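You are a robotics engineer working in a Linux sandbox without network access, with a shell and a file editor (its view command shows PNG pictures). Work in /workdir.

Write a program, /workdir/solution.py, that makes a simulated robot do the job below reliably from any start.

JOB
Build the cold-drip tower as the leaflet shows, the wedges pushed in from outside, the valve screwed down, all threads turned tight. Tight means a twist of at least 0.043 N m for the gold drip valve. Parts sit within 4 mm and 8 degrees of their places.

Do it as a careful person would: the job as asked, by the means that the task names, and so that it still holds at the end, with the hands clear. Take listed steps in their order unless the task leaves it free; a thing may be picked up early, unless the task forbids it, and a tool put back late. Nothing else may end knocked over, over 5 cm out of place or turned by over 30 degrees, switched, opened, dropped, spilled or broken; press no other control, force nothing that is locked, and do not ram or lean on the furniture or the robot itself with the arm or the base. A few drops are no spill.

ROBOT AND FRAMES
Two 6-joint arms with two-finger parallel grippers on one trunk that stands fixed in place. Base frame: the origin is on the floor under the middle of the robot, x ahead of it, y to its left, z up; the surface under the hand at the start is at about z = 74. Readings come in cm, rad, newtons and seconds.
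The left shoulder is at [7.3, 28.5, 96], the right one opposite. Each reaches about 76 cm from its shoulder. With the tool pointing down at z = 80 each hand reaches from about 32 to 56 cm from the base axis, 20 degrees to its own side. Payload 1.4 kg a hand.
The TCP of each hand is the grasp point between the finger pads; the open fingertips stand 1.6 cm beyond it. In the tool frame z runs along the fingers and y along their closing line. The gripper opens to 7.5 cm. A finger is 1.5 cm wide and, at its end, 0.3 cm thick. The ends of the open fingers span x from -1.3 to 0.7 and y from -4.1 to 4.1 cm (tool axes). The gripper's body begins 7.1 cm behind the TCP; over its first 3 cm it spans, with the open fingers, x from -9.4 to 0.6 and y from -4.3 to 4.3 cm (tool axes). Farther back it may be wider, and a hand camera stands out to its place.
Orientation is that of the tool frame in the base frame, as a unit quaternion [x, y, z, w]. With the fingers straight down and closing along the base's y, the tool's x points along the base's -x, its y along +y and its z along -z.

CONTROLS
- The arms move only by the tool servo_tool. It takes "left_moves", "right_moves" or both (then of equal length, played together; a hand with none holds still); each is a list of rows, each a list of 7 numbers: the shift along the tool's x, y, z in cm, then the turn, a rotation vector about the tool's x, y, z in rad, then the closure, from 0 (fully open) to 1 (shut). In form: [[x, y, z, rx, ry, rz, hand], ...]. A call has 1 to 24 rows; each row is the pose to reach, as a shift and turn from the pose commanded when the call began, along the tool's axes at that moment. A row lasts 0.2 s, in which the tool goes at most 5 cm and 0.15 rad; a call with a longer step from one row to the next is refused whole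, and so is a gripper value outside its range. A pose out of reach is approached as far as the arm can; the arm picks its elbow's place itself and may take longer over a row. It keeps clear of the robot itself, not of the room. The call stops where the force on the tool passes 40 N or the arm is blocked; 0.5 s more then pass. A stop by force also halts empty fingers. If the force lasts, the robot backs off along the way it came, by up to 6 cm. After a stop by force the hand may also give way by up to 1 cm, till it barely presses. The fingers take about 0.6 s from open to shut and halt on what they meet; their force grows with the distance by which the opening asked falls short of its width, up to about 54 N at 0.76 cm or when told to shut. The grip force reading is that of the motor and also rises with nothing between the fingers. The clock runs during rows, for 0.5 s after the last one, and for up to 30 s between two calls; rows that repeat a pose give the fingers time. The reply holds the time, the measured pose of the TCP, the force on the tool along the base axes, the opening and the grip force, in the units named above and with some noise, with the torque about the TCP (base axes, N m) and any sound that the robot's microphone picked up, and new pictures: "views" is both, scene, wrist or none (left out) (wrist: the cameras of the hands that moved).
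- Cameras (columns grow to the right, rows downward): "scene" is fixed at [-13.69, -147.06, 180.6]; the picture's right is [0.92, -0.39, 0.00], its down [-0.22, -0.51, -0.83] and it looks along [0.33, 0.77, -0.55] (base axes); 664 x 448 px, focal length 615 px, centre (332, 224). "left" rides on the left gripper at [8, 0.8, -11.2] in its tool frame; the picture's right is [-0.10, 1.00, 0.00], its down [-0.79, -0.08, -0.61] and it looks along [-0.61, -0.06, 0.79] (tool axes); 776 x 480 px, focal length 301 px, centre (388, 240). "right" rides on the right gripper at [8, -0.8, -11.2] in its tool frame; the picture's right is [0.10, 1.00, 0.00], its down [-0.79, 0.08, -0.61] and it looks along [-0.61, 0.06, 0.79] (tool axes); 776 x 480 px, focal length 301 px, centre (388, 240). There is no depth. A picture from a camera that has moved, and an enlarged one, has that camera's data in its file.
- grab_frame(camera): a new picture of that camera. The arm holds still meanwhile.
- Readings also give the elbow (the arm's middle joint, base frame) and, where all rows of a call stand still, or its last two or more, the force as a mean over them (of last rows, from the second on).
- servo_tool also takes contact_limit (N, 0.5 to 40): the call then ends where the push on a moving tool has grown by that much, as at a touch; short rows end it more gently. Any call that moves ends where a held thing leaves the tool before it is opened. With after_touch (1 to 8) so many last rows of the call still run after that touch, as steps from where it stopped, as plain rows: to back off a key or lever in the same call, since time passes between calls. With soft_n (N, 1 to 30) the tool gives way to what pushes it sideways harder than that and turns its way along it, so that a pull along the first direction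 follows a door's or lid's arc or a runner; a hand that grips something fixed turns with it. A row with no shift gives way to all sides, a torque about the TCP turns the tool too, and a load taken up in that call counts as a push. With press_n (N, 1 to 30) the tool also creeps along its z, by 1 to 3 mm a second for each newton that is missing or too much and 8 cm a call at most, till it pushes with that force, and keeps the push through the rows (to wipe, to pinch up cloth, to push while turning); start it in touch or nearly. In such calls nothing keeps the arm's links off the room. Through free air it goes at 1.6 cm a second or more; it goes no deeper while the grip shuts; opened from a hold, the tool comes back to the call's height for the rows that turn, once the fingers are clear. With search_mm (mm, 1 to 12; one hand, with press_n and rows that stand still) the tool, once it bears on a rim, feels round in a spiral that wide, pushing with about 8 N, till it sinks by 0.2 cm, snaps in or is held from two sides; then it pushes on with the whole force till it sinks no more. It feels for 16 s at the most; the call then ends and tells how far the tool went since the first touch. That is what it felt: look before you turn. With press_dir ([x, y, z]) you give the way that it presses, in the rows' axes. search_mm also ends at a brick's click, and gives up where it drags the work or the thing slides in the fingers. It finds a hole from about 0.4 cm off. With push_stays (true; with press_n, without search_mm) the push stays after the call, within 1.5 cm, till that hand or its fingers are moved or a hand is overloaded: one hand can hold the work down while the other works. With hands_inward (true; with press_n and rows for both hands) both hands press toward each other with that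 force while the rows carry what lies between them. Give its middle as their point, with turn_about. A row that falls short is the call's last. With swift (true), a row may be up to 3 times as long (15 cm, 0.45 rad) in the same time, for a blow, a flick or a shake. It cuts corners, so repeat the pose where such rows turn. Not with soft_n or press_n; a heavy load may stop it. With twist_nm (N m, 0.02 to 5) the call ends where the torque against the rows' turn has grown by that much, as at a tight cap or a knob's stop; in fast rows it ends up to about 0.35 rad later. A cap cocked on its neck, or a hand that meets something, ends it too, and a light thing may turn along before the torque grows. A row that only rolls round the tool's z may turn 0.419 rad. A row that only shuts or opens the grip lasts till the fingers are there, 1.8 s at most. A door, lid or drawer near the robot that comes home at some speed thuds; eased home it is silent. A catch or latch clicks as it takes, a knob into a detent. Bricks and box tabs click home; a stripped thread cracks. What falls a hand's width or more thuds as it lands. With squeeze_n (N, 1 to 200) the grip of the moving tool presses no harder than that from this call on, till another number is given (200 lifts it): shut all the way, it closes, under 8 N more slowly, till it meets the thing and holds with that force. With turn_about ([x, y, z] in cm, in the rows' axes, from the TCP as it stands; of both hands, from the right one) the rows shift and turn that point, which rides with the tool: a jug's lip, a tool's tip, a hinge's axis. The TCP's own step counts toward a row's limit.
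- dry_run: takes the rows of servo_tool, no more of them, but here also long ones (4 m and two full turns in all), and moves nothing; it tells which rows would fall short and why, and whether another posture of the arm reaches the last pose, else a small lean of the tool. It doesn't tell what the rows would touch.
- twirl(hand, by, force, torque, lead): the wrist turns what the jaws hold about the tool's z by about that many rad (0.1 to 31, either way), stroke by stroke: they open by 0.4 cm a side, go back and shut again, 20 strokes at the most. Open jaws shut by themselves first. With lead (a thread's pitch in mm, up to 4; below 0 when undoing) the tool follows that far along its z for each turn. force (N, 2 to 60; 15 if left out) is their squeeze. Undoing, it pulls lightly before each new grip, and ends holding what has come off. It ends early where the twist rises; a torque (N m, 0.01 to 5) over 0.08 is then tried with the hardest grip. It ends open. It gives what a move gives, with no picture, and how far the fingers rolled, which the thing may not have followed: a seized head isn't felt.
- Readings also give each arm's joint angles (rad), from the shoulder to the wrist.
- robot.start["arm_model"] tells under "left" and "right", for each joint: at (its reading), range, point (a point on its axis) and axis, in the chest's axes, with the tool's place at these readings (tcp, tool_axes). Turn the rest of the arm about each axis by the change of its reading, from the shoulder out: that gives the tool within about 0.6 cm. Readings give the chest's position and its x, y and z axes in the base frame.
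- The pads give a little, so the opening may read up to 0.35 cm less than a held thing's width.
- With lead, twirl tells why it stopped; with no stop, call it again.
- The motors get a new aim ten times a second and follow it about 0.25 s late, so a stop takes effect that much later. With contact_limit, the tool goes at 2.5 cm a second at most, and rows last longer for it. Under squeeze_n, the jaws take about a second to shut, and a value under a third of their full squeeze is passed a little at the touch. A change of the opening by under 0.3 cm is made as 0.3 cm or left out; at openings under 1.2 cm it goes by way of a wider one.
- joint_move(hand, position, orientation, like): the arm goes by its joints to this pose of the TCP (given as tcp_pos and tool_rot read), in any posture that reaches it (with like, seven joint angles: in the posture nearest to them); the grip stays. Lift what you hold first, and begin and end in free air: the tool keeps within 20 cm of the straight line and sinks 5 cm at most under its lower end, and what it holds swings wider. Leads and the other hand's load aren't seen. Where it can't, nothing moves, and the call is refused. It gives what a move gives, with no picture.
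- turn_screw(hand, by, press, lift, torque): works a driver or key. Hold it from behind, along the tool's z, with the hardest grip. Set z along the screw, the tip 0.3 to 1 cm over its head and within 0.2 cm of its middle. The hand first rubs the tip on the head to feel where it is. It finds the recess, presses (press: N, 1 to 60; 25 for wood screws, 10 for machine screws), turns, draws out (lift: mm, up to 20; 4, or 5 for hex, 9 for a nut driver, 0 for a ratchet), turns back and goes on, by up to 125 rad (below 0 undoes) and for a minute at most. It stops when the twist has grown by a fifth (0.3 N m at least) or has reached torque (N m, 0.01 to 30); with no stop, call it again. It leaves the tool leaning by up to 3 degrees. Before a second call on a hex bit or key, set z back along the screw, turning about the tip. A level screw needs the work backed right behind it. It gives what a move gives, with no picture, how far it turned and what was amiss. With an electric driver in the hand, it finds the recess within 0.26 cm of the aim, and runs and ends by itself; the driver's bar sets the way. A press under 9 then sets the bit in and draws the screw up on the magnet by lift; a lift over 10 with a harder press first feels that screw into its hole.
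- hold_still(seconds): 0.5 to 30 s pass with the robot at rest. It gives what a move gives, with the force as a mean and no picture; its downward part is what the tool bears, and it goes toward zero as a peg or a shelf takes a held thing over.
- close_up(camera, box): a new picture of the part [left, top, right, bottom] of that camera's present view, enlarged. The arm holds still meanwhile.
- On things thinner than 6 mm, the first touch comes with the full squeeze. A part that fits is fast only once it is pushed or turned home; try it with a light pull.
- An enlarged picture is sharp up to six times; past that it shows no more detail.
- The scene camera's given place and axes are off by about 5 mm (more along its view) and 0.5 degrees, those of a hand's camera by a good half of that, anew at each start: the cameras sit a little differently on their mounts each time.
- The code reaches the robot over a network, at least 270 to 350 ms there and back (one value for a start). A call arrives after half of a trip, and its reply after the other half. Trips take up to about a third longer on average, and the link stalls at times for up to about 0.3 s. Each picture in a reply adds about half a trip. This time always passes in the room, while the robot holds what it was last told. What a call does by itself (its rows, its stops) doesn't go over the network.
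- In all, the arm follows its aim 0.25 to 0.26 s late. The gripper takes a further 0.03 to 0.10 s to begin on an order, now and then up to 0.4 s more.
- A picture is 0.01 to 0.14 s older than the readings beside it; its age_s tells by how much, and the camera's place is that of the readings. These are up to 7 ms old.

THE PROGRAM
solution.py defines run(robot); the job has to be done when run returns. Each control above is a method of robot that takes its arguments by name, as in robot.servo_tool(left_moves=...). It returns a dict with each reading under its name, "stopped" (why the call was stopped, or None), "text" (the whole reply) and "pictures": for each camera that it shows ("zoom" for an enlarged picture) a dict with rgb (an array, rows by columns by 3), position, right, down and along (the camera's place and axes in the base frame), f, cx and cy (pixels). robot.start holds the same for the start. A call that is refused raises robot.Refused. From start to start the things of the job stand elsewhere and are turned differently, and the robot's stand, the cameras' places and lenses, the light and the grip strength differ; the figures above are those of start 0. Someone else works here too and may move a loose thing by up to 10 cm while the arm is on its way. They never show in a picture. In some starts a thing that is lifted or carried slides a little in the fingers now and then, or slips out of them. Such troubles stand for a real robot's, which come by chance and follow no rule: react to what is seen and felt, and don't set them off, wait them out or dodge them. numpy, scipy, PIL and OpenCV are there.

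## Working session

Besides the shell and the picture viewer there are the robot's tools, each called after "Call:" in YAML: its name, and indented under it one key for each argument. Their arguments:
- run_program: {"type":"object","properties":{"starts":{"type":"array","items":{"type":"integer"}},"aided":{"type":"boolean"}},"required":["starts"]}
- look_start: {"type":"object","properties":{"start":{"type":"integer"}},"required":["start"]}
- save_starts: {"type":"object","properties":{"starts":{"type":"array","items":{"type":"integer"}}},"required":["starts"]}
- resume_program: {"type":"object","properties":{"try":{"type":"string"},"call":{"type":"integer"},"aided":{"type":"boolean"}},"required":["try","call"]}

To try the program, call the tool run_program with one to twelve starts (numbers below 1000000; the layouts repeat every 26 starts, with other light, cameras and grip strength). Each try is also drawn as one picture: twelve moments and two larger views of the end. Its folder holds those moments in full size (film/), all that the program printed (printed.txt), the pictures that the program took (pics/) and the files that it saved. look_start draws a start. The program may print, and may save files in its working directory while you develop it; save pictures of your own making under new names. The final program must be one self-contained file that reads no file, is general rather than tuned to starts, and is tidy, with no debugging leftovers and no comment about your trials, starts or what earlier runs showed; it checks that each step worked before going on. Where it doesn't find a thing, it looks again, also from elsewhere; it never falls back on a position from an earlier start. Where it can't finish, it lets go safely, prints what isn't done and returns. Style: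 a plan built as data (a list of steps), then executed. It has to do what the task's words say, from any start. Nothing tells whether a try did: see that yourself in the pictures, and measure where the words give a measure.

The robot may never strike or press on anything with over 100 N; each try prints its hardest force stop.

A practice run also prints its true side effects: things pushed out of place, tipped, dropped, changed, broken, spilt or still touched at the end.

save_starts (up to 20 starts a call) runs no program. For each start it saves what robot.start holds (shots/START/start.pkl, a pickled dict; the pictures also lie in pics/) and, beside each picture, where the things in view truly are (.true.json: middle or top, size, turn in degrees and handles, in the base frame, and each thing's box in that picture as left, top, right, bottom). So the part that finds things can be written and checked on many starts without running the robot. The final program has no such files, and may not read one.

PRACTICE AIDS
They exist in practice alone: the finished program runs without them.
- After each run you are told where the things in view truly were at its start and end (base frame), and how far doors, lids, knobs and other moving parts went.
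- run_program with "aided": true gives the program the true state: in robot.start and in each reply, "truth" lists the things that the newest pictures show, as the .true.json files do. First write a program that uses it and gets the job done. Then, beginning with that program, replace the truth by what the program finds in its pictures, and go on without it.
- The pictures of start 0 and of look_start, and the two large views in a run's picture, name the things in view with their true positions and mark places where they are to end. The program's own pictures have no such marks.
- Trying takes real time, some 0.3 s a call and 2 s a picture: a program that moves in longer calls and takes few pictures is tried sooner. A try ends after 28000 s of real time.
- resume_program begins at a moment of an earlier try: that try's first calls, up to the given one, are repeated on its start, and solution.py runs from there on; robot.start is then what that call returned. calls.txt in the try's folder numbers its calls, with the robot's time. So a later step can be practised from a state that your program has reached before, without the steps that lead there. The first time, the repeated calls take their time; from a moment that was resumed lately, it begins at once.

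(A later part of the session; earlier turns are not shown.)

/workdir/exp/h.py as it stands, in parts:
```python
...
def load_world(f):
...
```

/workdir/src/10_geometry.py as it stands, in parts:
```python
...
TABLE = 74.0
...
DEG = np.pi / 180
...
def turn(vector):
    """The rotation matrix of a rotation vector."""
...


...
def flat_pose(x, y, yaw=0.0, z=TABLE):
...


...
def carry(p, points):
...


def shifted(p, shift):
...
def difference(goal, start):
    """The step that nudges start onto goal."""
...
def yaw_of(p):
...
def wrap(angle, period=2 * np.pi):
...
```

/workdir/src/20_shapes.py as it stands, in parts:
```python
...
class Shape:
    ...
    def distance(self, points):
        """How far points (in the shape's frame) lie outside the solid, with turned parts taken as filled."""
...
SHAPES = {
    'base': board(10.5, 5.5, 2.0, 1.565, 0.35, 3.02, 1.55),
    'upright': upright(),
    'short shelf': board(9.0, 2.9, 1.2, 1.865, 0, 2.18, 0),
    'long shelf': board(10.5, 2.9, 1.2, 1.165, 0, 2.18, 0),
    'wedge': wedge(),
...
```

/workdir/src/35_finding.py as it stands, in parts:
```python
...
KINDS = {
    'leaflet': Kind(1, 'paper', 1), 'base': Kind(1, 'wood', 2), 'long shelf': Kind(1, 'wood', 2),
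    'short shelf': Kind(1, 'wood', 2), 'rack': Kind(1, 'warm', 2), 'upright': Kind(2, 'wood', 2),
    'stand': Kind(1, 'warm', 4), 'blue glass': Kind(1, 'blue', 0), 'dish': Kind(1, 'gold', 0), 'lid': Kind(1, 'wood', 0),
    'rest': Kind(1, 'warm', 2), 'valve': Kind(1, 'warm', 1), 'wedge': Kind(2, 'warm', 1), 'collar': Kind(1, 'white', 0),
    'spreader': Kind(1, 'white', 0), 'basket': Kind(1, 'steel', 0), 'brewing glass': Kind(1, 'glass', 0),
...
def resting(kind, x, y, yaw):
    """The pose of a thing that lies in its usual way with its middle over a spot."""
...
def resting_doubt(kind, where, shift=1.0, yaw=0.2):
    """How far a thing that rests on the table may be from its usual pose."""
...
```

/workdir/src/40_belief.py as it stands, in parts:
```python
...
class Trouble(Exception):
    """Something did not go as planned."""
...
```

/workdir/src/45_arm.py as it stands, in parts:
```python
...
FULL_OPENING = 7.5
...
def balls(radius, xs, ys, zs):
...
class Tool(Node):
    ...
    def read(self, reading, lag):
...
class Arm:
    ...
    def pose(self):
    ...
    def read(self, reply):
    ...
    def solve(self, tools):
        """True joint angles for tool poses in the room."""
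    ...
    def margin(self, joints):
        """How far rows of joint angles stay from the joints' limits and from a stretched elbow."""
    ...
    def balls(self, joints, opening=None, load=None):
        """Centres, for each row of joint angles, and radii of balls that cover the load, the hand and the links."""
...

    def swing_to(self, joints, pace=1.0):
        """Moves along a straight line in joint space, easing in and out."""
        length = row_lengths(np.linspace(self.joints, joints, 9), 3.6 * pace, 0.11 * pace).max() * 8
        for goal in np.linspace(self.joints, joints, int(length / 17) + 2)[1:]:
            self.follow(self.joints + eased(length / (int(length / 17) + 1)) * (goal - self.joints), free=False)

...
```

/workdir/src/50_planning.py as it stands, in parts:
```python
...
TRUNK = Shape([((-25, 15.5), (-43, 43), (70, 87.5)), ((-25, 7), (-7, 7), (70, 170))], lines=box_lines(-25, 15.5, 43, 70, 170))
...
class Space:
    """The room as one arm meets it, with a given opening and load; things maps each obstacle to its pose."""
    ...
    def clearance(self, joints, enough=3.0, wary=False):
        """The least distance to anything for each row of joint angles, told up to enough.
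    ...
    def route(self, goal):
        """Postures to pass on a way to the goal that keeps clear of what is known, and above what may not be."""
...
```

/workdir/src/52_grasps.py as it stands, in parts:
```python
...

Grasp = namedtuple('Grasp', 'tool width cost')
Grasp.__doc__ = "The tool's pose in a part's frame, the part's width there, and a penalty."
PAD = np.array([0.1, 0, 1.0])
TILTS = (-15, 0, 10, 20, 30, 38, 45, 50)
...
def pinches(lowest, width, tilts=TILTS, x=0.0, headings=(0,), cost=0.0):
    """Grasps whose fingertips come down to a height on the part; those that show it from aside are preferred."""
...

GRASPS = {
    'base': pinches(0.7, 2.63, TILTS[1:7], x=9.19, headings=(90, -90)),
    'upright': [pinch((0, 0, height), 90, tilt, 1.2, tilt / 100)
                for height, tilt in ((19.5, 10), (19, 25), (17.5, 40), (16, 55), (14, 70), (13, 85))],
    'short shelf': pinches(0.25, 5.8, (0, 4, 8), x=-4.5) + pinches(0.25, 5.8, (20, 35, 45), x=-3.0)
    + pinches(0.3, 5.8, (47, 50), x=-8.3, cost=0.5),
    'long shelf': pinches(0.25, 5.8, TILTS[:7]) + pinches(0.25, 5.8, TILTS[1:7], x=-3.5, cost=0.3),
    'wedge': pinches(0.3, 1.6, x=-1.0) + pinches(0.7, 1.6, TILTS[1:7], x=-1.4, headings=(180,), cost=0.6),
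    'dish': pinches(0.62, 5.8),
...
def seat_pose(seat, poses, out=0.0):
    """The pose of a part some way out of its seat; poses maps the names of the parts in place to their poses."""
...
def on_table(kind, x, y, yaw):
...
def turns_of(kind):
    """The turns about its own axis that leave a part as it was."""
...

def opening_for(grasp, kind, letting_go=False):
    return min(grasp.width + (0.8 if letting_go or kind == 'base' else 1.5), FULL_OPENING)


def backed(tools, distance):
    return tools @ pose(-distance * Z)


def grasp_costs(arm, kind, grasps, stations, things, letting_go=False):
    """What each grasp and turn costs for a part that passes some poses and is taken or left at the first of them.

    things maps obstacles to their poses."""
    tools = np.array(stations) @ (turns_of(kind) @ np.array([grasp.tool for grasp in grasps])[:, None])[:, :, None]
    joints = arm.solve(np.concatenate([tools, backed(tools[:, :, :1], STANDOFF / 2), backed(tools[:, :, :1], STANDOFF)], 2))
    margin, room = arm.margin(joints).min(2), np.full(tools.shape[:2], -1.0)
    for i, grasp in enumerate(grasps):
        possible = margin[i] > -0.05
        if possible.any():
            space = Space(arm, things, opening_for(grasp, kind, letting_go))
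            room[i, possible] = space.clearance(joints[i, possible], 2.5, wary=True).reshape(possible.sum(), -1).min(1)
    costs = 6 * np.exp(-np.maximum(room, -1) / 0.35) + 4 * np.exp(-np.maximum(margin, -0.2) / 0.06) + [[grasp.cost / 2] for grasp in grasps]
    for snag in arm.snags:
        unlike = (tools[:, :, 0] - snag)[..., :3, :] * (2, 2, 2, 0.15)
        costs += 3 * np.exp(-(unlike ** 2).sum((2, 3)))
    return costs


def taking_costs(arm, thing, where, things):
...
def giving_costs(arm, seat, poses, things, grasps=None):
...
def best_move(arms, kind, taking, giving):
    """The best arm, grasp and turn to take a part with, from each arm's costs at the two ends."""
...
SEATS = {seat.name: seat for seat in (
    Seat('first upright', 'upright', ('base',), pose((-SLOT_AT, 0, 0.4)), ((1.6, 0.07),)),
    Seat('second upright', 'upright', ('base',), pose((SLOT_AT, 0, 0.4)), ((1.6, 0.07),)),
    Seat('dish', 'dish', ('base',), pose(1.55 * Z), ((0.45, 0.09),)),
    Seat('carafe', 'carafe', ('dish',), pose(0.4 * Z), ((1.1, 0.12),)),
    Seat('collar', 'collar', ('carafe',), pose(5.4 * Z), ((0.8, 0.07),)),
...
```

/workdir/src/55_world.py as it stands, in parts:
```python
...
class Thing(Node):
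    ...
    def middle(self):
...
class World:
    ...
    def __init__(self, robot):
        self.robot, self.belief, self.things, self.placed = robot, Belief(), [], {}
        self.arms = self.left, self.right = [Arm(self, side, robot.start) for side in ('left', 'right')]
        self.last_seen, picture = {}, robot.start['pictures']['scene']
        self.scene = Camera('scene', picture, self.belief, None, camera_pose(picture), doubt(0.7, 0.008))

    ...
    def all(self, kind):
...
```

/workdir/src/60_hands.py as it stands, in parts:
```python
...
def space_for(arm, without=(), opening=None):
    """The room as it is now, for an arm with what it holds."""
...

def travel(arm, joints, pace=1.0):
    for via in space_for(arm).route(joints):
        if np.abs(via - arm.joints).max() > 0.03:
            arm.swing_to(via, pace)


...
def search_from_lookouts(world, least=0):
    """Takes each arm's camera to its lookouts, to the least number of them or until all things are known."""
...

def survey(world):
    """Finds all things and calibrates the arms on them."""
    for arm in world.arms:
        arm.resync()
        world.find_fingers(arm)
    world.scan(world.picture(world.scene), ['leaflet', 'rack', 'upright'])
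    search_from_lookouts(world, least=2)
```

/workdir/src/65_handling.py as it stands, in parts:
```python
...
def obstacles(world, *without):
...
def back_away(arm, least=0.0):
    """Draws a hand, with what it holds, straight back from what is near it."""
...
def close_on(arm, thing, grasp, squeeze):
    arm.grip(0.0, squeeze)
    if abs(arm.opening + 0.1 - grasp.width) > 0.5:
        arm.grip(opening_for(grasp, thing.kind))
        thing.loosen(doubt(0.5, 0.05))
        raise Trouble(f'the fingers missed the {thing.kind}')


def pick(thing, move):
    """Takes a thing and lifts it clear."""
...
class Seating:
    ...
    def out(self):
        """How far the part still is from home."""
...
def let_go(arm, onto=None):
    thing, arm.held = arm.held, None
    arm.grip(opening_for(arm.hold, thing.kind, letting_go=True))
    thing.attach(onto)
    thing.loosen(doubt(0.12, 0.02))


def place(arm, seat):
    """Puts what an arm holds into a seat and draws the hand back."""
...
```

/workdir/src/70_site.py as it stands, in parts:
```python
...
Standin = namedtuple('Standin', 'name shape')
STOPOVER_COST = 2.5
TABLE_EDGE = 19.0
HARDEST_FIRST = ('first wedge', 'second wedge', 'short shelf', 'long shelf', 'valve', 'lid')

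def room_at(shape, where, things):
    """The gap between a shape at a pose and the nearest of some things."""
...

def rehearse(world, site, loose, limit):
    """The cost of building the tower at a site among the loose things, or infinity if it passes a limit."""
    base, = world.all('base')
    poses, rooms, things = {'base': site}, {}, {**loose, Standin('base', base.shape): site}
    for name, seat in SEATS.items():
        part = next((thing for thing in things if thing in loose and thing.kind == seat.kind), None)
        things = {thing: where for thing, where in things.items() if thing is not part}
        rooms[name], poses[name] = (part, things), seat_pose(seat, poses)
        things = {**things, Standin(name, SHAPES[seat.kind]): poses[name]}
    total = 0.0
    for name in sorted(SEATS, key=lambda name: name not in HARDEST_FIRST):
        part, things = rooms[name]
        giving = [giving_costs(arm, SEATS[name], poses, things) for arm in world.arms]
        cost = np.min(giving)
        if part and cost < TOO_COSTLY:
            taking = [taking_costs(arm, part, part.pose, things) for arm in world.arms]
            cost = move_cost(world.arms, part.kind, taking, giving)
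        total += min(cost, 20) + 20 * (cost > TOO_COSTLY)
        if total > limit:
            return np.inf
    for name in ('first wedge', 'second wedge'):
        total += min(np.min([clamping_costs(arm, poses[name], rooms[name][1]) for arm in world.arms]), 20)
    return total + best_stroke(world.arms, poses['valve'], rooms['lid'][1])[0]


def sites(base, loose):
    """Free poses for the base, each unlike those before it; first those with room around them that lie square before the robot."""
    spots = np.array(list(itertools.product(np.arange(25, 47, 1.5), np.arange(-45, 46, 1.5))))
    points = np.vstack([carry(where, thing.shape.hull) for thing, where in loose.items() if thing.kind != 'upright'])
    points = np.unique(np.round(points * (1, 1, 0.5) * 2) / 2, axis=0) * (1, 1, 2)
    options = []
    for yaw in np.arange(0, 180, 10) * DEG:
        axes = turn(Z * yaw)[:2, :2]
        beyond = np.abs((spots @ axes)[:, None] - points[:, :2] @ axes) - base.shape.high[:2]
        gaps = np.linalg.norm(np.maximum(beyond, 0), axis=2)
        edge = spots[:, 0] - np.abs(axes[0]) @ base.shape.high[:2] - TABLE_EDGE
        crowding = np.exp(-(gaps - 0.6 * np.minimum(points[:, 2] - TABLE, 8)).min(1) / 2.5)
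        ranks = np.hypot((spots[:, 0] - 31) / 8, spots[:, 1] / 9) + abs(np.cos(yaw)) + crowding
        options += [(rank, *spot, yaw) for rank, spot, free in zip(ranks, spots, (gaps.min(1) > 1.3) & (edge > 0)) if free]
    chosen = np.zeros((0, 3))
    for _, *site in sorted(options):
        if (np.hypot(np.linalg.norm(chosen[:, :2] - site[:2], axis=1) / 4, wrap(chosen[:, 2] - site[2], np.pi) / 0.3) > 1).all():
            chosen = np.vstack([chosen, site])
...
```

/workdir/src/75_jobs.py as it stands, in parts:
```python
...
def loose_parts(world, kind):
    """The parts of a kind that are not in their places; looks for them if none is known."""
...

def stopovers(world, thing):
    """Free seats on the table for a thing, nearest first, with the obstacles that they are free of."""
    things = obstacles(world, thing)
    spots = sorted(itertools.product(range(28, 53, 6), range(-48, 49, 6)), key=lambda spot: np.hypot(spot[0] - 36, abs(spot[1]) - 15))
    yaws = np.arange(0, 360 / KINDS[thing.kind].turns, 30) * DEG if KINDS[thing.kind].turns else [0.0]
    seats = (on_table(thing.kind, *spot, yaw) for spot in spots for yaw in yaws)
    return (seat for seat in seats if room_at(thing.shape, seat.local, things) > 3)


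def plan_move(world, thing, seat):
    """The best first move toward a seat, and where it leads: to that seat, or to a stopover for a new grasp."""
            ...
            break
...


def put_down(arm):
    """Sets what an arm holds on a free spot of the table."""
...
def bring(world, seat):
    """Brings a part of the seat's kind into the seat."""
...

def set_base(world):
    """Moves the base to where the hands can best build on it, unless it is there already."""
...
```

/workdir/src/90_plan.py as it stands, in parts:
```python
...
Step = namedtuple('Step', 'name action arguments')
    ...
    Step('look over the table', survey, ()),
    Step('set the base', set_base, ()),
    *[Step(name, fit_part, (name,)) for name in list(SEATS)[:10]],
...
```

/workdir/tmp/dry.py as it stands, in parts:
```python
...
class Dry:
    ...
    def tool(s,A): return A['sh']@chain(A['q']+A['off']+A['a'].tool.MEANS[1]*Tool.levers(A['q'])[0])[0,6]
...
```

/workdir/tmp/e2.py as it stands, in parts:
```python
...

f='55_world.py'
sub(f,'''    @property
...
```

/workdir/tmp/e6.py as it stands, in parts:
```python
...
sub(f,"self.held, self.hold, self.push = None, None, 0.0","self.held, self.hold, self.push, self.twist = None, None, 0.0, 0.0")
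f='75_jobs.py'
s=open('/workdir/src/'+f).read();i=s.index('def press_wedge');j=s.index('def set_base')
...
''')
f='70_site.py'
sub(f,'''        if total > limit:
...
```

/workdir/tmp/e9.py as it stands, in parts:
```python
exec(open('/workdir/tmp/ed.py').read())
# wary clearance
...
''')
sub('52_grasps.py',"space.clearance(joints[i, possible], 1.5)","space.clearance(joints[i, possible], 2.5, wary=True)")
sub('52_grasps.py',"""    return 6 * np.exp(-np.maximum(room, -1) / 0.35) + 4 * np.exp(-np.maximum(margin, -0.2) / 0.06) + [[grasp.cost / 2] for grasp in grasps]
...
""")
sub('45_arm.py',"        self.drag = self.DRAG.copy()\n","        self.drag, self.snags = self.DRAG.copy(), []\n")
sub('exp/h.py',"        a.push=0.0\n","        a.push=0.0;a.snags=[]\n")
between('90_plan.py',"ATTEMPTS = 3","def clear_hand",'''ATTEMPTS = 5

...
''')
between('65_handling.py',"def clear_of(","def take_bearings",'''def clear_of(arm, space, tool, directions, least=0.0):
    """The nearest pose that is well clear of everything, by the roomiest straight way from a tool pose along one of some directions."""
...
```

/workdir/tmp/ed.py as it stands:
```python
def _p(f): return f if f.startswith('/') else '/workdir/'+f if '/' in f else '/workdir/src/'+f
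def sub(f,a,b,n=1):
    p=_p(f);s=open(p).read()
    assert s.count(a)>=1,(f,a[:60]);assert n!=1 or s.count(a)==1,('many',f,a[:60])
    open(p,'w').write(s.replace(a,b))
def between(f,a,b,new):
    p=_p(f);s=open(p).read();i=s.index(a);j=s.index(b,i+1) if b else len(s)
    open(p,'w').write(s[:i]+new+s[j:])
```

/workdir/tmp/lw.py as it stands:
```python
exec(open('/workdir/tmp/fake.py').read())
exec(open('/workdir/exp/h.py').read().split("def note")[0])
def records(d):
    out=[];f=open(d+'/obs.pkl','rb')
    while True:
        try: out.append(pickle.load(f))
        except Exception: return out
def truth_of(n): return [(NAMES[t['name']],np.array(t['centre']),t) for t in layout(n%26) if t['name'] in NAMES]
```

```bash
cd /workdir && cat > tmp/e10.py <<'EOF'
exec(open('/workdir/tmp/ed.py').read())
sub('70_site.py',"STOPOVER_COST = 2.5\nTABLE_EDGE = 19.0\n","STOPOVER_COST = 2.5\nTABLE_EDGE, SITE_GAP = 19.0, 1.5\n")
between('70_site.py','def rehearse(',"    for name, seat in SEATS.items():",'''def movable(thing):
    """Whether a thing is a part that lies flat on the table and may be put aside."""
    return thing.kind in GRASPS and thing.kind not in ('upright', 'valve') and thing.pose[2, 3] < TABLE + 0.3


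def in_the_way(site, loose):
    return [thing for thing, where in loose.items() if movable(thing) and room_at(SHAPES['base'], site, {thing: where}) < SITE_GAP]


def remoteness(x, y):
    """How far a spot lies from the middle of the area in which both hands work best."""
    return np.hypot((x - 33) / 6, (y + 6) / 11)


def rehearse(world, site, loose, limit):
    """The cost of building the tower at a site among the loose things, or infinity if it passes a limit."""
    aside = in_the_way(site, loose)
    total = remoteness(*site[:2, 3]) ** 2 + (STOPOVER_COST + 1) * len(aside)
    poses, rooms = {'base': site}, {}
    things = {**{thing: where for thing, where in loose.items() if thing not in aside}, Standin('base', SHAPES['base']): site}
''')
sub('70_site.py',"    total = 0.0\n","")
between('70_site.py','def sites(',"    chosen = np.zeros",'''def sites(loose):
    """Poses for the base, each unlike those before it; first the handy ones that have room around them and need little clearing."""
    spots, half = np.array(list(itertools.product(np.arange(25, 47, 1.5), np.arange(-39, 31, 1.5)))), SHAPES['base'].high[:2]
    options = []
    for yaw in np.arange(0, 180, 10) * DEG:
        axes = turn(Z * yaw)[:2, :2]
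        ranks = remoteness(*spots.T) + 0.3 * abs(np.cos(yaw)) + 99 * (spots[:, 0] - np.abs(axes[0]) @ half < TABLE_EDGE)
        for thing, where in loose.items():
            points = carry(where, thing.shape.hull)
            gaps = np.linalg.norm(np.maximum(np.abs((spots @ axes)[:, None] - points[:, :2] @ axes) - half, 0), axis=2)
            crowding = 0.3 * np.exp(-np.maximum(gaps - 0.6 * np.minimum(points[:, 2] - TABLE, 8), 0).min(1) / 2.5)
            ranks += np.where(gaps.min(1) < SITE_GAP, 0.8 if movable(thing) else 99, crowding)
        options += [(rank, *spot, yaw) for rank, spot in zip(ranks, spots) if rank < 99]
''')
between('75_jobs.py','def stopovers(','def plan_move','''def stopovers(world, thing):
    """Free seats on the table for a thing, the handiest first."""
    things = obstacles(world, thing)
    spots = sorted(itertools.product(range(28, 53, 6), range(-54, 55, 6)), key=lambda spot: np.hypot(spot[0] - 36, abs(spot[1]) - 15))
    yaws = np.arange(0, 360 / KINDS[thing.kind].turns, 30) * DEG if KINDS[thing.kind].turns else [0.0]
    seats = (on_table(thing.kind, *spot, yaw) for spot in spots for yaw in yaws)
    return (seat for seat in seats if room_at(thing.shape, seat.local, things) > 3)


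''')
between('75_jobs.py','def set_base(',None,'''def put_aside(world, thing, site):
    """Moves a part to a free spot well away from the tower's site."""
    things, tower = obstacles(world, thing), {Standin('base', SHAPES['base']): site}
    taking, options = [taking_costs(arm, thing, thing.pose, things) for arm in world.arms], []
    seats = (seat for seat in stopovers(world, thing) if room_at(thing.shape, seat.local, tower) >= 6)
    for seat in itertools.islice(seats, 0, 120, 1 if thing.shape.round else 2):
        there = [taking_costs(arm, thing, seat.local, things) for arm in world.arms]
        move = best_move(world.arms, thing.kind, taking, there)
        options.append((move.cost + np.min(there) + 8 / np.linalg.norm(seat.local[:2, 3] - site[:2, 3]) * 3, move, seat))
    if not options:
        raise Trouble(f'there is no room for the {thing.kind} on the table')
    _, move, seat = min(options, key=lambda option: option[0])
    pick(thing, move)
    place(move.arm, seat)


def choose_site(world):
    """Settles where the hands can best build the tower; that may be where the base is."""
    base, = loose_parts(world, 'base')
    loose = obstacles(world, base)
    least, world.site = rehearse(world, base.pose, loose, np.inf) - STOPOVER_COST, base.pose
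    for count, site in enumerate(itertools.islice(sites(loose), 60)):
        if count > 15 and least < 30:
            break
        cost = rehearse(world, site, loose, least)
        if cost < least:
            least, world.site = cost, site


def set_base(world):
    """Clears the site and puts the base there."""
    for arm in world.arms:
        if arm.held and arm.held.kind != 'base':
            put_down(arm)
    base, = loose_parts(world, 'base')
    if np.linalg.norm(difference(world.site, base.pose)[:2]) > 0.5 or abs(wrap(yaw_of(world.site) - yaw_of(base.pose), np.pi)) > 0.05:
        for thing in in_the_way(world.site, obstacles(world, base)):
            put_aside(world, thing, world.site)
        bring(world, on_table('base', *world.site[:2, 3], yaw_of(world.site)))
    world.placed['base'], = loose_parts(world, 'base')
''')
sub('90_plan.py',"    Step('set the base'","    Step('choose the site', choose_site, ()),\n    Step('set the base'")
sub('55_world.py',"        self.last_seen, picture = {}, robot.start['pictures']['scene']","        self.last_seen, self.site, picture = {}, None, robot.start['pictures']['scene']")
sub('60_hands.py',"""    search_from_lookouts(world, least=2)
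""","""    search_from_lookouts(world, least=2)
    if not world.all('rest'):
        assume_rest(world)
""")
sub('60_hands.py','def survey(','''def assume_rest(world):
    """A rest that does not show is taken to lie square under the raised shelves."""
    raised = [thing for thing in world.things if thing.kind.endswith('shelf') and thing.pose[2, 3] > TABLE + 0.4]
    if raised:
        where = resting('rest', *np.mean([shelf.middle[:2] for shelf in raised], axis=0), yaw_of(raised[0].pose) + np.pi / 2)
        world.things.append(Thing(world.belief, 'rest', where, resting_doubt('rest', where, 2.0)))


def survey(''')
EOF
python3 tmp/e10.py; ./build.sh exp/h.py; cat > tmp/p7.py <<'EOF'
exec(open('/workdir/tmp/lw.py').read())
from multiprocessing import Pool
def f(n):
    w=load_world('/workdir/tmp/W/%s.pkl'%n);w.placed={};t=time.time();base,=w.all('base')
    if not w.all('rest'): assume_rest(w)
    loose=obstacles(w,base);out=['%s stay %.0f'%(n,rehearse(w,base.pose,loose,np.inf))];t1=time.time()
    S=list(itertools.islice(sites(loose),30));out.append('%.1fs'%(time.time()-t1));least=np.inf
    for i,s in enumerate(S[:24]):
        c=rehearse(w,s,loose,least)
        if c<least: least=c;out.append('#%d(%.0f,%.0f,%.0f)=%.1f%s'%(i,*s[:2,3],yaw_of(s)/DEG,c,[x.kind[:4] for x in in_the_way(s,loose)] or ''))
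    return ' '.join(out)+' %.0fs'%(time.time()-t)
if __name__=='__main__':
    with Pool(2) as p:
        for r in p.imap(f,sys.argv[1:]): print(r,flush=True)
EOF
python3 tmp/p7.py 0 1 2 3 6 8 9 11 12 14 19
```

```text
0 stay 77 1.3s #0(37,-10,60)=65.2 #1(32,-8,0)=31.3['wedg'] #2(32,-8,20)=30.3['wedg'] #9(34,-10,10)=29.2['wedg'] 28s
1 stay 25 1.2s #0(32,-6,90)=26.0['long'] #4(32,-6,70)=24.9['long'] #6(31,-14,0)=23.2 36s
2 stay 33 1.2s #0(32,-6,90)=31.1['shor'] #1(32,-6,30)=29.4['shor'] #2(32,-6,70)=29.4['shor'] #6(32,-6,170)=28.7['shor'] 34s
3 stay 77 1.0s #0(37,-10,100)=96.4 #1(37,-10,80)=70.2 #5(37,-12,60)=68.3 #7(32,-8,20)=31.9['wedg'] #13(34,-10,150)=31.5['wedg'] 19s
6 stay 260 1.0s #0(25,-10,90)=93.8 #1(34,-8,30)=33.1['dish'] #5(31,-9,70)=32.2['dish'] #9(32,-4,90)=31.8['long', 'dish'] 25s
8 stay 168 1.0s #0(32,-6,90)=40.4['dish'] #8(34,-9,80)=35.7['dish'] 11s
9 stay 29 1.0s #0(32,3,0)=29.3 #2(32,4,20)=28.7 #3(36,4,170)=27.3 #4(31,6,170)=26.1 #15(34,8,160)=26.1 24s
11 stay 246 1.0s #0(32,-6,90)=71.9['wedg'] #1(32,-6,70)=69.2['wedg'] #9(34,-9,60)=68.6['wedg'] 21s
12 stay 107 1.0s #0(31,-10,20)=58.8['lid'] #4(31,-12,0)=56.6['coll', 'lid'] 23s
14 stay 125 1.0s #0(26,-8,100)=71.0 #1(31,-8,90)=32.1['dish'] #2(32,-9,160)=30.6['lid'] 27s
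19 stay 133 1.0s #0(34,-4,90)=94.7 #1(36,-2,100)=67.3 #12(37,2,70)=63.8 #20(32,-8,50)=63.0['wedg'] 21s
```

```bash
cd /workdir && cat > tmp/p8.py <<'EOF'
exec(open('/workdir/tmp/lw.py').read())
def breakdown(w,site):
    base,=w.all('base');loose=obstacles(w,base);aside=in_the_way(site,loose);poses={'base':site};out=[]
    things={**{t:p for t,p in loose.items() if t not in aside},Standin('base',base.shape):site}
    out.append('base %.1f'%np.min([taking_costs(a,base,base.pose,loose) for a in w.arms]))
    for name,seat in SEATS.items():
        part=next((t for t in things if t in loose and t.kind==seat.kind),None);things={t:p for t,p in things.items() if t is not part}
        g=[giving_costs(a,seat,poses,things) for a in w.arms]
        if part:
            t=[taking_costs(a,part,part.pose,things) for a in w.arms];m=best_move(w.arms,part.kind,t,g)
            out.append('%s %.1f(%.1f+%.1f)%s'%(name[:3]+name.split()[-1][:2],m.cost,np.min(t),np.min(g),part.middle[:2].round() if np.min(t)>3 else ''))
        poses[name]=seat_pose(seat,poses);things={**things,Standin(name,SHAPES[seat.kind]):poses[name]}
    return ' '.join(out)
if __name__=='__main__':
  for a in sys.argv[1:]:
    n,x,y,yaw=a.split(',');w=load_world('/workdir/tmp/W/%s.pkl'%n);w.placed={};print(n,breakdown(w,flat_pose(float(x),float(y),float(yaw)*DEG)))
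EOF
python3 tmp/p8.py 11,34,-9,60 12,31,-12,0 19,32,-8,50 8,34,-9,80 0,34,-10,10
```

```text
11 base 0.3 firup 0.6(0.3+0.2) secup 0.6(0.3+0.2) disdi 2.0(0.3+1.4) carca 2.3(0.2+0.9) colco 1.1(0.2+0.6) shosh 6.6(0.2+3.6) bregl 1.4(0.1+1.0) basba 0.6(0.1+0.5) sprsp 1.8(0.3+1.5) lonsh 1.2(0.1+0.1) firwe 2.7(0.5+0.6) blugl 0.4(0.2+0.1) lidli 217.1(216.6+0.5)[ 80. -28.] valva 0.5(0.2+0.2)
12 base 0.2 firup 0.8(0.4+0.2) secup 1.0(0.5+0.2) disdi 2.1(0.3+1.4) carca 1.9(0.1+0.9) shosh 107.8(2.8+2.3) bregl 1.6(0.1+1.3) basba 0.6(0.1+0.5) sprsp 1.9(0.3+1.5) lonsh 0.5(0.1+0.1) firwe 68.0(0.7+0.6) secwe 2.3(0.5+0.5) blugl 0.2(0.1+0.1) valva 0.9(0.3+0.2)
19 base 0.2 firup 0.6(0.3+0.2) secup 0.6(0.3+0.2) disdi 1.9(0.3+1.4) carca 1.2(0.1+0.9) colco 1.1(0.2+0.6) shosh 42.9(31.5+2.6)[23.  6.] bregl 1.3(0.1+1.0) basba 0.7(0.1+0.5) sprsp 1.8(0.3+1.5) lonsh 8.0(0.3+0.1) firwe 4.5(0.7+1.0) blugl 0.2(0.1+0.1) lidli 0.7(0.2+0.5) valva 0.8(0.2+0.2)
8 base 0.3 firup 3.4(0.4+0.2) secup 1.6(0.4+0.2) carca 1.4(0.1+1.2) colco 1.8(0.2+1.4) shosh 5.1(0.1+3.6) bregl 2.2(0.1+2.1) basba 0.8(0.2+0.5) sprsp 1.8(0.3+1.5) lonsh 0.3(0.1+0.1) firwe 18.1(2.8+0.8) secwe 1.1(0.5+0.6) blugl 0.2(0.1+0.1) lidli 1.2(0.7+0.5) valva 0.5(0.3+0.2)
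0 base 0.2 firup 0.6(0.3+0.2) secup 0.6(0.2+0.3) disdi 1.9(0.3+1.4) carca 2.0(0.1+0.9) colco 1.1(0.2+0.6) shosh 22.4(0.1+3.3) bregl 2.3(0.1+1.0) basba 1.0(0.3+0.5) sprsp 1.8(0.3+1.5) lonsh 0.3(0.1+0.1) firwe 2.8(0.8+0.5) blugl 0.2(0.1+0.1) lidli 0.7(0.2+0.5) valva 0.6(0.3+0.2)
```

```bash
cd /workdir && grep -n "def shelf(" -A14 src/20_shapes.py | cut -c1-190; grep -n "shelf(\|SLOT_AT.*=\|^def base" src/20_shapes.py | cut -c1-200
```

```text
125:SLOT_AT = 7.2
```

```bash
cd /workdir && sed -n 125,150p src/20_shapes.py | cut -c1-200; grep -n "shelf'\|'base'" src/20_shapes.py | cut -c1-200
```

```text
SLOT_AT = 7.2
SLOT_HALF = 0.67


def board(x, y, height, slot, slot_floor, hole, hole_floor):
    """A board with two slots and a round hole; floors at zero let them go right through."""
    inner, outer = SLOT_AT - SLOT_HALF, SLOT_AT + SLOT_HALF
    boxes = [((-x, x), (max(slot, hole), y), (0, height)), ((-x, x), (-y, -max(slot, hole)), (0, height))]
    lines = box_lines(-x, x, y, 0, height)
    for side in (-1, 1):
        boxes += [box(*sorted((side * hole, side * inner)), y, 0, height), box(*sorted((side * outer, side * x)), y, 0, height)]
        boxes += [((side * SLOT_AT - 1, side * SLOT_AT + 1), sorted((s * slot, s * y)), (0, height)) for s in (-1, 1)]
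        lines += frame_lines(side * inner, side * outer, slot, height) + frame_lines(side * inner, side * outer, slot, slot_floor)
    if hole_floor:
        boxes += [box(-x, x, y, 0, slot_floor), box(-hole, hole, y, 0, hole_floor)]
    wall = min(hole * 1.42, y)
    profile = [(hole, hole_floor), (wall, hole_floor), (wall, height), (hole, height)]
    return Shape(boxes, profile, lines, [(hole, height), (hole, hole_floor)])


def upright():
    t, chamfer = 0.6, 0.2
    stages = [(1.5, 0.0, 1.6), (2.5, 1.6, LOWER_SHOULDER), (1.8, LOWER_SHOULDER, UPPER_SHOULDER), (1.1, UPPER_SHOULDER, 23.8)]
    lines = post_lines(-t, t, 1.5, chamfer, 1.6) + frame_lines(-t + chamfer, t - chamfer, 1.5 - chamfer, 0)
    lines += post_lines(-t, t, 2.5, 1.6, LOWER_SHOULDER) + frame_lines(-t, t, 2.5, 1.6)
    lines += post_lines(-t, t, 1.8, LOWER_SHOULDER, UPPER_SHOULDER - chamfer) + post_lines(-t, t, 1.1, UPPER_SHOULDER, 23.8 - chamfer)
189:    'base': board(10.5, 5.5, 2.0, 1.565, 0.35, 3.02, 1.55),
191:    'short shelf': board(9.0, 2.9, 1.2, 1.865, 0, 2.18, 0),
192:    'long shelf': board(10.5, 2.9, 1.2, 1.165, 0, 2.18, 0),
```

```bash
cd /workdir && cat > tmp/e11.py <<'EOF'
exec(open('/workdir/tmp/ed.py').read())
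sub('52_grasps.py',"""Grasp = namedtuple('Grasp', 'tool width cost')
Grasp.__doc__ = "The tool's pose in a part's frame, the part's width there, and a penalty.\"""","""Grasp = namedtuple('Grasp', 'tool width cost spare', defaults=(1.5,))
Grasp.__doc__ = "The tool's pose in a part's frame, the part's width there, a penalty, and how much wider the fingers open.\"""")
sub('52_grasps.py',"""GRASPS = {
    'base': pinches(0.7, 2.63, TILTS[1:7], x=9.19, headings=(90, -90)),""",'''def slot_pinches(lowest, width, tilts, x, cost=0.0):
    """Grasps along a board with one fingertip in a slot."""
    return [grasp._replace(spare=0.8) for grasp in pinches(lowest, width, tilts, x, (90, -90), cost)]


GRASPS = {
    'base': slot_pinches(0.7, 2.63, TILTS[1:7], x=9.19),''')
sub('52_grasps.py',"x=-8.3, cost=0.5),","x=-8.3, cost=0.5) + slot_pinches(0.35, 4.42, (10, 22, 35), x=4.32, cost=2.0),")
sub('52_grasps.py',"TILTS[1:7], x=-3.5, cost=0.3),","TILTS[1:7], x=-3.5, cost=0.3)\n    + slot_pinches(0.45, 4.42, (22,), x=4.32, cost=3.0),")
between('52_grasps.py',"def opening_for","def backed",'''def opening_for(grasp, letting_go=False):
    return min(grasp.width + (0.8 if letting_go else grasp.spare), FULL_OPENING)


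''')
sub('52_grasps.py',"opening_for(grasp, kind, letting_go)","opening_for(grasp, letting_go)")
sub('65_handling.py',"opening_for(grasp, thing.kind)","opening_for(grasp)",2)
sub('65_handling.py',"opening_for(arm.hold, thing.kind, letting_go=True)","opening_for(arm.hold, letting_go=True)")
sub('60_hands.py','''def travel(arm, joints, pace=1.0):
    for via in space_for(arm).route(joints):
        if np.abs(via - arm.joints).max() > 0.03:
            arm.swing_to(via, pace)
''','''def travel(arm, joints):
    try:
        way = space_for(arm).route(joints)
    except Blocked:
        back_away(arm, least=7)
        way = space_for(arm).route(joints)
    for via in way:
        if np.abs(via - arm.joints).max() > 0.03:
            arm.swing_to(via)
''')
sub('45_arm.py',"def swing_to(self, joints, pace=1.0):","def swing_to(self, joints):")
sub('45_arm.py',"3.6 * pace, 0.11 * pace","3.6, 0.11")
EOF
python3 tmp/e11.py; ./build.sh exp/h.py; grep -n "opening_for" src/*.py tmp/dry.py | cut -c1-150;  python3 tmp/p8.py 19,32,-8,50 12,31,-12,0; cat tmp/dry.py | head -70
```

```text
src/52_grasps.py:80:def opening_for(grasp, letting_go=False):
src/52_grasps.py:98:            space = Space(arm, things, opening_for(grasp, letting_go))
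src/65_handling.py:97:        arm.grip(opening_for(grasp))
src/65_handling.py:106:    reach_for(arm, thing, grasp, opening_for(grasp))
src/65_handling.py:333:    arm.grip(opening_for(arm.hold, letting_go=True))
19 base 0.2 firup 0.6(0.3+0.2) secup 0.6(0.3+0.2) disdi 1.9(0.3+1.4) carca 1.2(0.1+0.9) colco 1.1(0.2+0.6) shosh 42.9(31.5+2.6)[23.  6.] bregl 1.3(0.1+1.0) basba 0.7(0.1+0.5) sprsp 1.8(0.3+1.5) lonsh 8.0(0.3+0.1) firwe 4.5(0.7+1.0) blugl 0.2(0.1+0.1) lidli 0.7(0.2+0.5) valva 0.8(0.2+0.2)
12 base 0.2 firup 0.8(0.4+0.2) secup 1.0(0.5+0.2) disdi 2.1(0.3+1.4) carca 1.9(0.1+0.9) shosh 107.8(2.8+2.3) bregl 1.6(0.1+1.3) basba 0.6(0.1+0.5) sprsp 1.9(0.3+1.5) lonsh 0.5(0.1+0.1) firwe 68.0(0.7+0.6) secwe 2.3(0.5+0.5) blugl 0.2(0.1+0.1) valva 0.9(0.3+0.2)
"""dry sim: kinematics with friction, synthetic fits, no contacts"""
exec(open('/workdir/tmp/fake.py').read())
exec(open('/workdir/exp/h.py').read())
import copy
class Dry:
    class Refused(Exception):pass
    def __init__(s,w,seed=0):
        s.w=w;s.rng=np.random.default_rng(seed);s.t=0;s.n=0;s.true={t:t.pose for t in w.things};s.low=(9,'')
        s.A={a.side:dict(a=a,aim=a.aim.copy(),q=a.tool.reading.copy(),w=a.opening,off=a.tool.errors[0]+s.rng.normal(size=6)*.004,sh=a.tool.outer,held=None,mount=a.camera.local) for a in w.arms}
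    def tool(s,A): return A['sh']@chain(A['q']+A['off']+A['a'].tool.MEANS[1]*Tool.levers(A['q'])[0])[0,6]
    def reply(s):
        r={'stopped':None,'time':s.t}
        for k,A in s.A.items():
            g=1 if k=='right' else -1;raw=A['q']*(g,1,1,1,-g,-g)+np.pi/2*np.array([0,0,1,1,1,0]);r[k+'_joint angles']=np.insert(raw,2,0);r[k+'_width']=A['w'];r[k+'_force']=[0,0,0];r[k+'_torque']=[0,0,0]
        return r
    def joint_move(s,hand,**k): s.A[hand]['aim']=s.A[hand]['q'].copy();s.t+=1;return s.reply()
    def hold_still(s,seconds): s.t+=seconds;return s.reply()
    def servo_tool(s,left_moves=None,right_moves=None,**k):
        for side,rows in (('left',left_moves),('right',right_moves)):
            if rows is None: continue
            A=s.A[side];T0=chain(A['aim'])[0,6];prev=np.eye(4);band=np.array([6,-.5,6,11.5,12.5,12])*1e-3+Arm.DRAG_PER_LEVER*np.abs(Tool.levers(A['q'])[0]);s.t+=.2*len(rows)+.85;assert len(rows)<=24
            for r in rows:
                M=pose(r[:3],turn(r[3:6]));d=difference(M,prev);prev=M;assert np.linalg.norm(d[:3])<=5 and np.linalg.norm(d[3:])<=.15,d
                A['aim']=joints_for(T0@M);assert np.isfinite(A['aim']).all()
                c=A['aim']-A['a'].friction(A['q']).mean(0);q=np.clip(A['q'],c-band,c+band);A['q']=q+(np.abs(q-A['q'])>1e-4)*s.rng.normal(size=6)*.001*(r is rows[-1] or r is rows[-3])
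                if A['held']: s.true[A['held'][0]]=s.tool(A)@A['held'][1]
            c=rows[-1][6];T=s.tool(A)
            if A['a'].push and A['held'] and abs(rows[-1][5])>.3: V=A['held'][0];s.true[V]=shifted(s.true[V],-.033*Z*((inverse(s.true[s.w.placed['lid']])@s.true[V])[2,3]>-5.25));A['held']=(V,inverse(T)@s.true[V])
            if c<1: A['w']=7.5*(1-c);A['held']=None
            elif not A['held'] and k.get('squeeze_n')==40:
                A['w']=3.1
                for n,t in s.w.placed.items():
                    if t.kind=='wedge': s.true[t]=seat_pose(SEATS[n],{a:s.true[b] for a,b in s.w.placed.items()}) if 0 else s.true[t]@pose(X*(Seating(A['a'],t,SEATS[n]).out()))
            elif not A['held']:
                t=min(s.true,key=lambda t:t.shape.distance(carry(inverse(s.true[t])@T,PAD[None]))[0]+9*(t.kind not in GRASPS));A['held']=(t,inverse(T)@s.true[t]);A['w']=min(GRASPS[t.kind],key=lambda g:np.abs(g.tool[2,3]-(inverse(s.true[t])@T)[2,3])).width-.1
        return s.reply()
    def pic(s,camera,box=None):
        s.t+=.45;s.n+=1;cam=s.w.scene if camera=='scene' else s.A[camera]['a'].camera;p=dict(cam.lens);H,W=p['rgb'].shape[:2]
        if camera!='scene':
            A=s.A[camera];C=A['a'].nominal_shoulder@chain(A['q'])[0,6]@A['a'].nominal_mount;p.update(position=C[:3,3],right=C[:3,0],down=C[:3,1],along=C[:3,2])
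        if box: z=W/(box[2]-box[0]);p.update(f=p['f']*z,cx=(p['cx']-box[0])*z,cy=(p['cy']-box[1])*z)
        return p
    def grab_frame(s,camera): return {'pictures':{camera:s.pic(camera)}}
    def close_up(s,camera,box): return {'pictures':{'zoom':s.pic(camera,box)}}
def dry_fit(w,view,shape,where,cov,thing=None):
    R=w.robot;view.camera=view.source.pose;view.solids=[(t.shape,t.pose) for t in w.things if t is not thing];prior=np.linalg.inv(cov+1e-8*np.eye(6))
    A=R.A.get(view.source.name);C=R.tool(A)@A['mount'] if A else view.camera;seen=view.camera@inverse(C)@R.true[thing]
    if shape.round: seen=seen@turns_of(thing.kind)[0]@flat_pose(0,0,yaw_of(inverse(seen)@where),0)
    else: seen=min(seen@turns_of(thing.kind),key=lambda p:np.linalg.norm(difference(p,where)))
    P,T,L=view.edges(shape,where)
    if len(P)<10: f=Fit(where,np.zeros((6,6)),0,0,0)
    else:
        S=view.normals(shape,where,P,T)[2];ppc=view.focal/np.linalg.norm(carry(where,shape.middle)-view.camera[:3,3]);I=size_aside(S.T@S*min(1,25/len(P))/(.2+(.025*ppc)**2))
        f=Fit(nudged(where,np.linalg.solve(I+prior,I@difference(seen,where))),I,.9,L,(len(P)>=20)*L/view.whole_length(shape,where))
    _S['fit']=f;_S['cov']=cov;return f,prior
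World.fit=dry_fit;World.search_with=lambda w,c:None
def dry(n,only=None,log=None):
    w=load_world('/workdir/tmp/W/%s.pkl'%n);w.placed={};w.last_seen={}
    for a in w.arms: a.hold=None
    R=w.robot=Dry(w);_S.update(log=open('/workdir/tmp/dry%s.txt'%n,'w'),n=0);globals()['snapshot']=lambda w,tag:note('SNAP',tag,'cpu %.0f'%time.process_time());t0=time.time();bad=[]
    for i,st in enumerate(PLAN):
        if i and (only is None or i in only):
            if not carry_out(w,st): bad.append(st.name);break
    return '%s: robot %.0fs pics %d cpu %.0fs %s'%(n,R.t,R.n,time.time()-t0,bad)
if __name__=='__main__':
    from multiprocessing import Pool
    np.set_printoptions(suppress=True,linewidth=200)
    if len(sys.argv)==2: print(dry(sys.argv[1]))
    else:
        with Pool(2) as p:
```

```bash
cd /workdir && cat > tmp/h8.py <<'EOF'
exec(open('/workdir/tmp/lw.py').read())
w=load_world('/workdir/tmp/W/19.pkl');s=w.all('short shelf')[0];things=obstacles(w,s);print(s.pose[:3,3],yaw_of(s.pose)/DEG,truth_of(19)[5][1:][0])
for a in w.arms:
  for g in GRASPS['short shelf']:
    o=[]
    for t in turns_of('short shelf'):
        T=s.pose@t@g.tool;T=np.array([T,shifted(T,3*Z),backed(T,2.5),backed(T,5)]);j=a.solve(T);sp=Space(a,things,opening_for(g));j0=np.nan_to_num(j)
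        c,r=a.balls(j0,opening_for(g));o.append('m %.2f room %.1f deck %.1f'%(a.margin(j).min(),sp.clearance(j0).min(),(TRUNK.distance(c.reshape(-1,3))-np.tile(r,4)).min()))
    if any(float(x.split()[1])>-.1 for x in o): print(a.side[0],g.tool[:3,3].round(1),'tilt %.0f'%(np.arccos(-g.tool[2,2])/DEG),g.width,o)
EOF
python3 tmp/h8.py
```

```text
[22.865  5.712 74.054] 96.81613730620451 [22.4  5.8 74.6]
l [-4.4  0.   1.8] tilt 0 5.8 ['m -0.58 room -1.9 deck 0.3', 'm 0.79 room -1.7 deck 0.6']
l [-4.5  0.   1.9] tilt 4 5.8 ['m -0.61 room -1.8 deck 0.4', 'm 0.72 room -1.8 deck 0.5']
l [-4.5  0.   1.9] tilt 8 5.8 ['m -0.63 room -1.8 deck 0.5', 'm 0.65 room -1.8 deck 0.4']
l [-3.2  0.   2. ] tilt 20 5.8 ['m -0.68 room -1.8 deck 0.5', 'm 0.51 room -1.9 deck 0.3']
l [-3.5  0.   1.9] tilt 35 5.8 ['m -0.76 room -1.5 deck 0.8', 'm 0.26 room -2.2 deck -0.1']
l [-3.6  0.   1.8] tilt 45 5.8 ['m -0.82 room -1.3 deck 1.0', 'm 0.12 room -2.4 deck -0.3']
l [-9.   0.   1.9] tilt 47 5.8 ['m -1.00 room -0.7 deck 1.7', 'm 0.04 room -2.9 deck -1.0']
l [-9.   0.   1.8] tilt 50 5.8 ['m -1.00 room -0.6 deck 1.8', 'm 0.02 room -3.0 deck -1.1']
l [ 4.3 -0.1  2. ] tilt 10 4.42 ['m -0.08 room -4.4 deck -2.2', 'm 0.79 room -4.0 deck -3.0']
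l [4.3 0.1 2. ] tilt 10 4.42 ['m 0.62 room -4.2 deck -3.0', 'm 0.05 room -3.4 deck -1.2']
l [ 4.3 -0.3  2.1] tilt 22 4.42 ['m -0.26 room -2.5 deck -0.3', 'm 0.82 room -6.3 deck -5.3']
l [4.3 0.3 2.1] tilt 22 4.42 ['m 0.52 room -6.4 deck -5.3', 'm -0.10 room -1.5 deck 0.7']
l [ 4.3 -0.5  2. ] tilt 35 4.42 ['m -0.45 room -0.2 deck 1.9', 'm 0.67 room -9.2 deck -8.2']
l [4.3 0.5 2. ] tilt 35 4.42 ['m 0.45 room -9.3 deck -8.3', 'm -0.29 room 0.8 deck 3.0']
r [-4.4  0.   1.8] tilt 0 5.8 ['m 0.61 room -1.2 deck 0.3', 'm -0.60 room -1.1 deck 0.6']
r [-4.5  0.   1.9] tilt 4 5.8 ['m 0.66 room -1.1 deck 0.4', 'm -0.62 room -1.2 deck 0.5']
r [-4.5  0.   1.9] tilt 8 5.8 ['m 0.70 room -1.0 deck 0.5', 'm -0.64 room -1.2 deck 0.4']
r [-3.2  0.   2. ] tilt 20 5.8 ['m 0.78 room -1.0 deck 0.5', 'm -0.70 room -1.4 deck 0.3']
r [-3.5  0.   1.9] tilt 35 5.8 ['m 0.70 room -0.6 deck 0.8', 'm -1.00 room -1.6 deck 0.1']
r [-3.6  0.   1.8] tilt 45 5.8 ['m 0.54 room -0.4 deck 1.0', 'm -1.00 room 1.7 deck 1.7']
r [-9.   0.   1.9] tilt 47 5.8 ['m 0.42 room 0.3 deck 1.7', 'm -1.00 room 0.9 deck 0.9']
r [-9.   0.   1.8] tilt 50 5.8 ['m 0.39 room 0.4 deck 1.8', 'm -1.00 room 0.8 deck 0.8']
r [ 4.3 -0.1  2. ] tilt 10 4.42 ['m 0.06 room -3.7 deck -2.2', 'm 0.72 room -4.2 deck -3.0']
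r [4.3 0.1 2. ] tilt 10 4.42 ['m 0.51 room -4.2 deck -3.0', 'm -0.05 room -2.7 deck -1.2']
r [ 4.3 -0.3  2.1] tilt 22 4.42 ['m -0.06 room -1.9 deck -0.3', 'm 0.79 room -6.5 deck -5.3']
r [4.3 0.3 2.1] tilt 22 4.42 ['m 0.58 room -6.4 deck -5.3', 'm -0.19 room -0.8 deck 0.7']
r [ 4.3 -0.5  2. ] tilt 35 4.42 ['m -0.22 room 0.3 deck 1.9', 'm 0.85 room -9.5 deck -8.2']
r [4.3 0.5 2. ] tilt 35 4.42 ['m 0.65 room -9.4 deck -8.3', 'm -0.34 room 0.9 deck 3.0']
```

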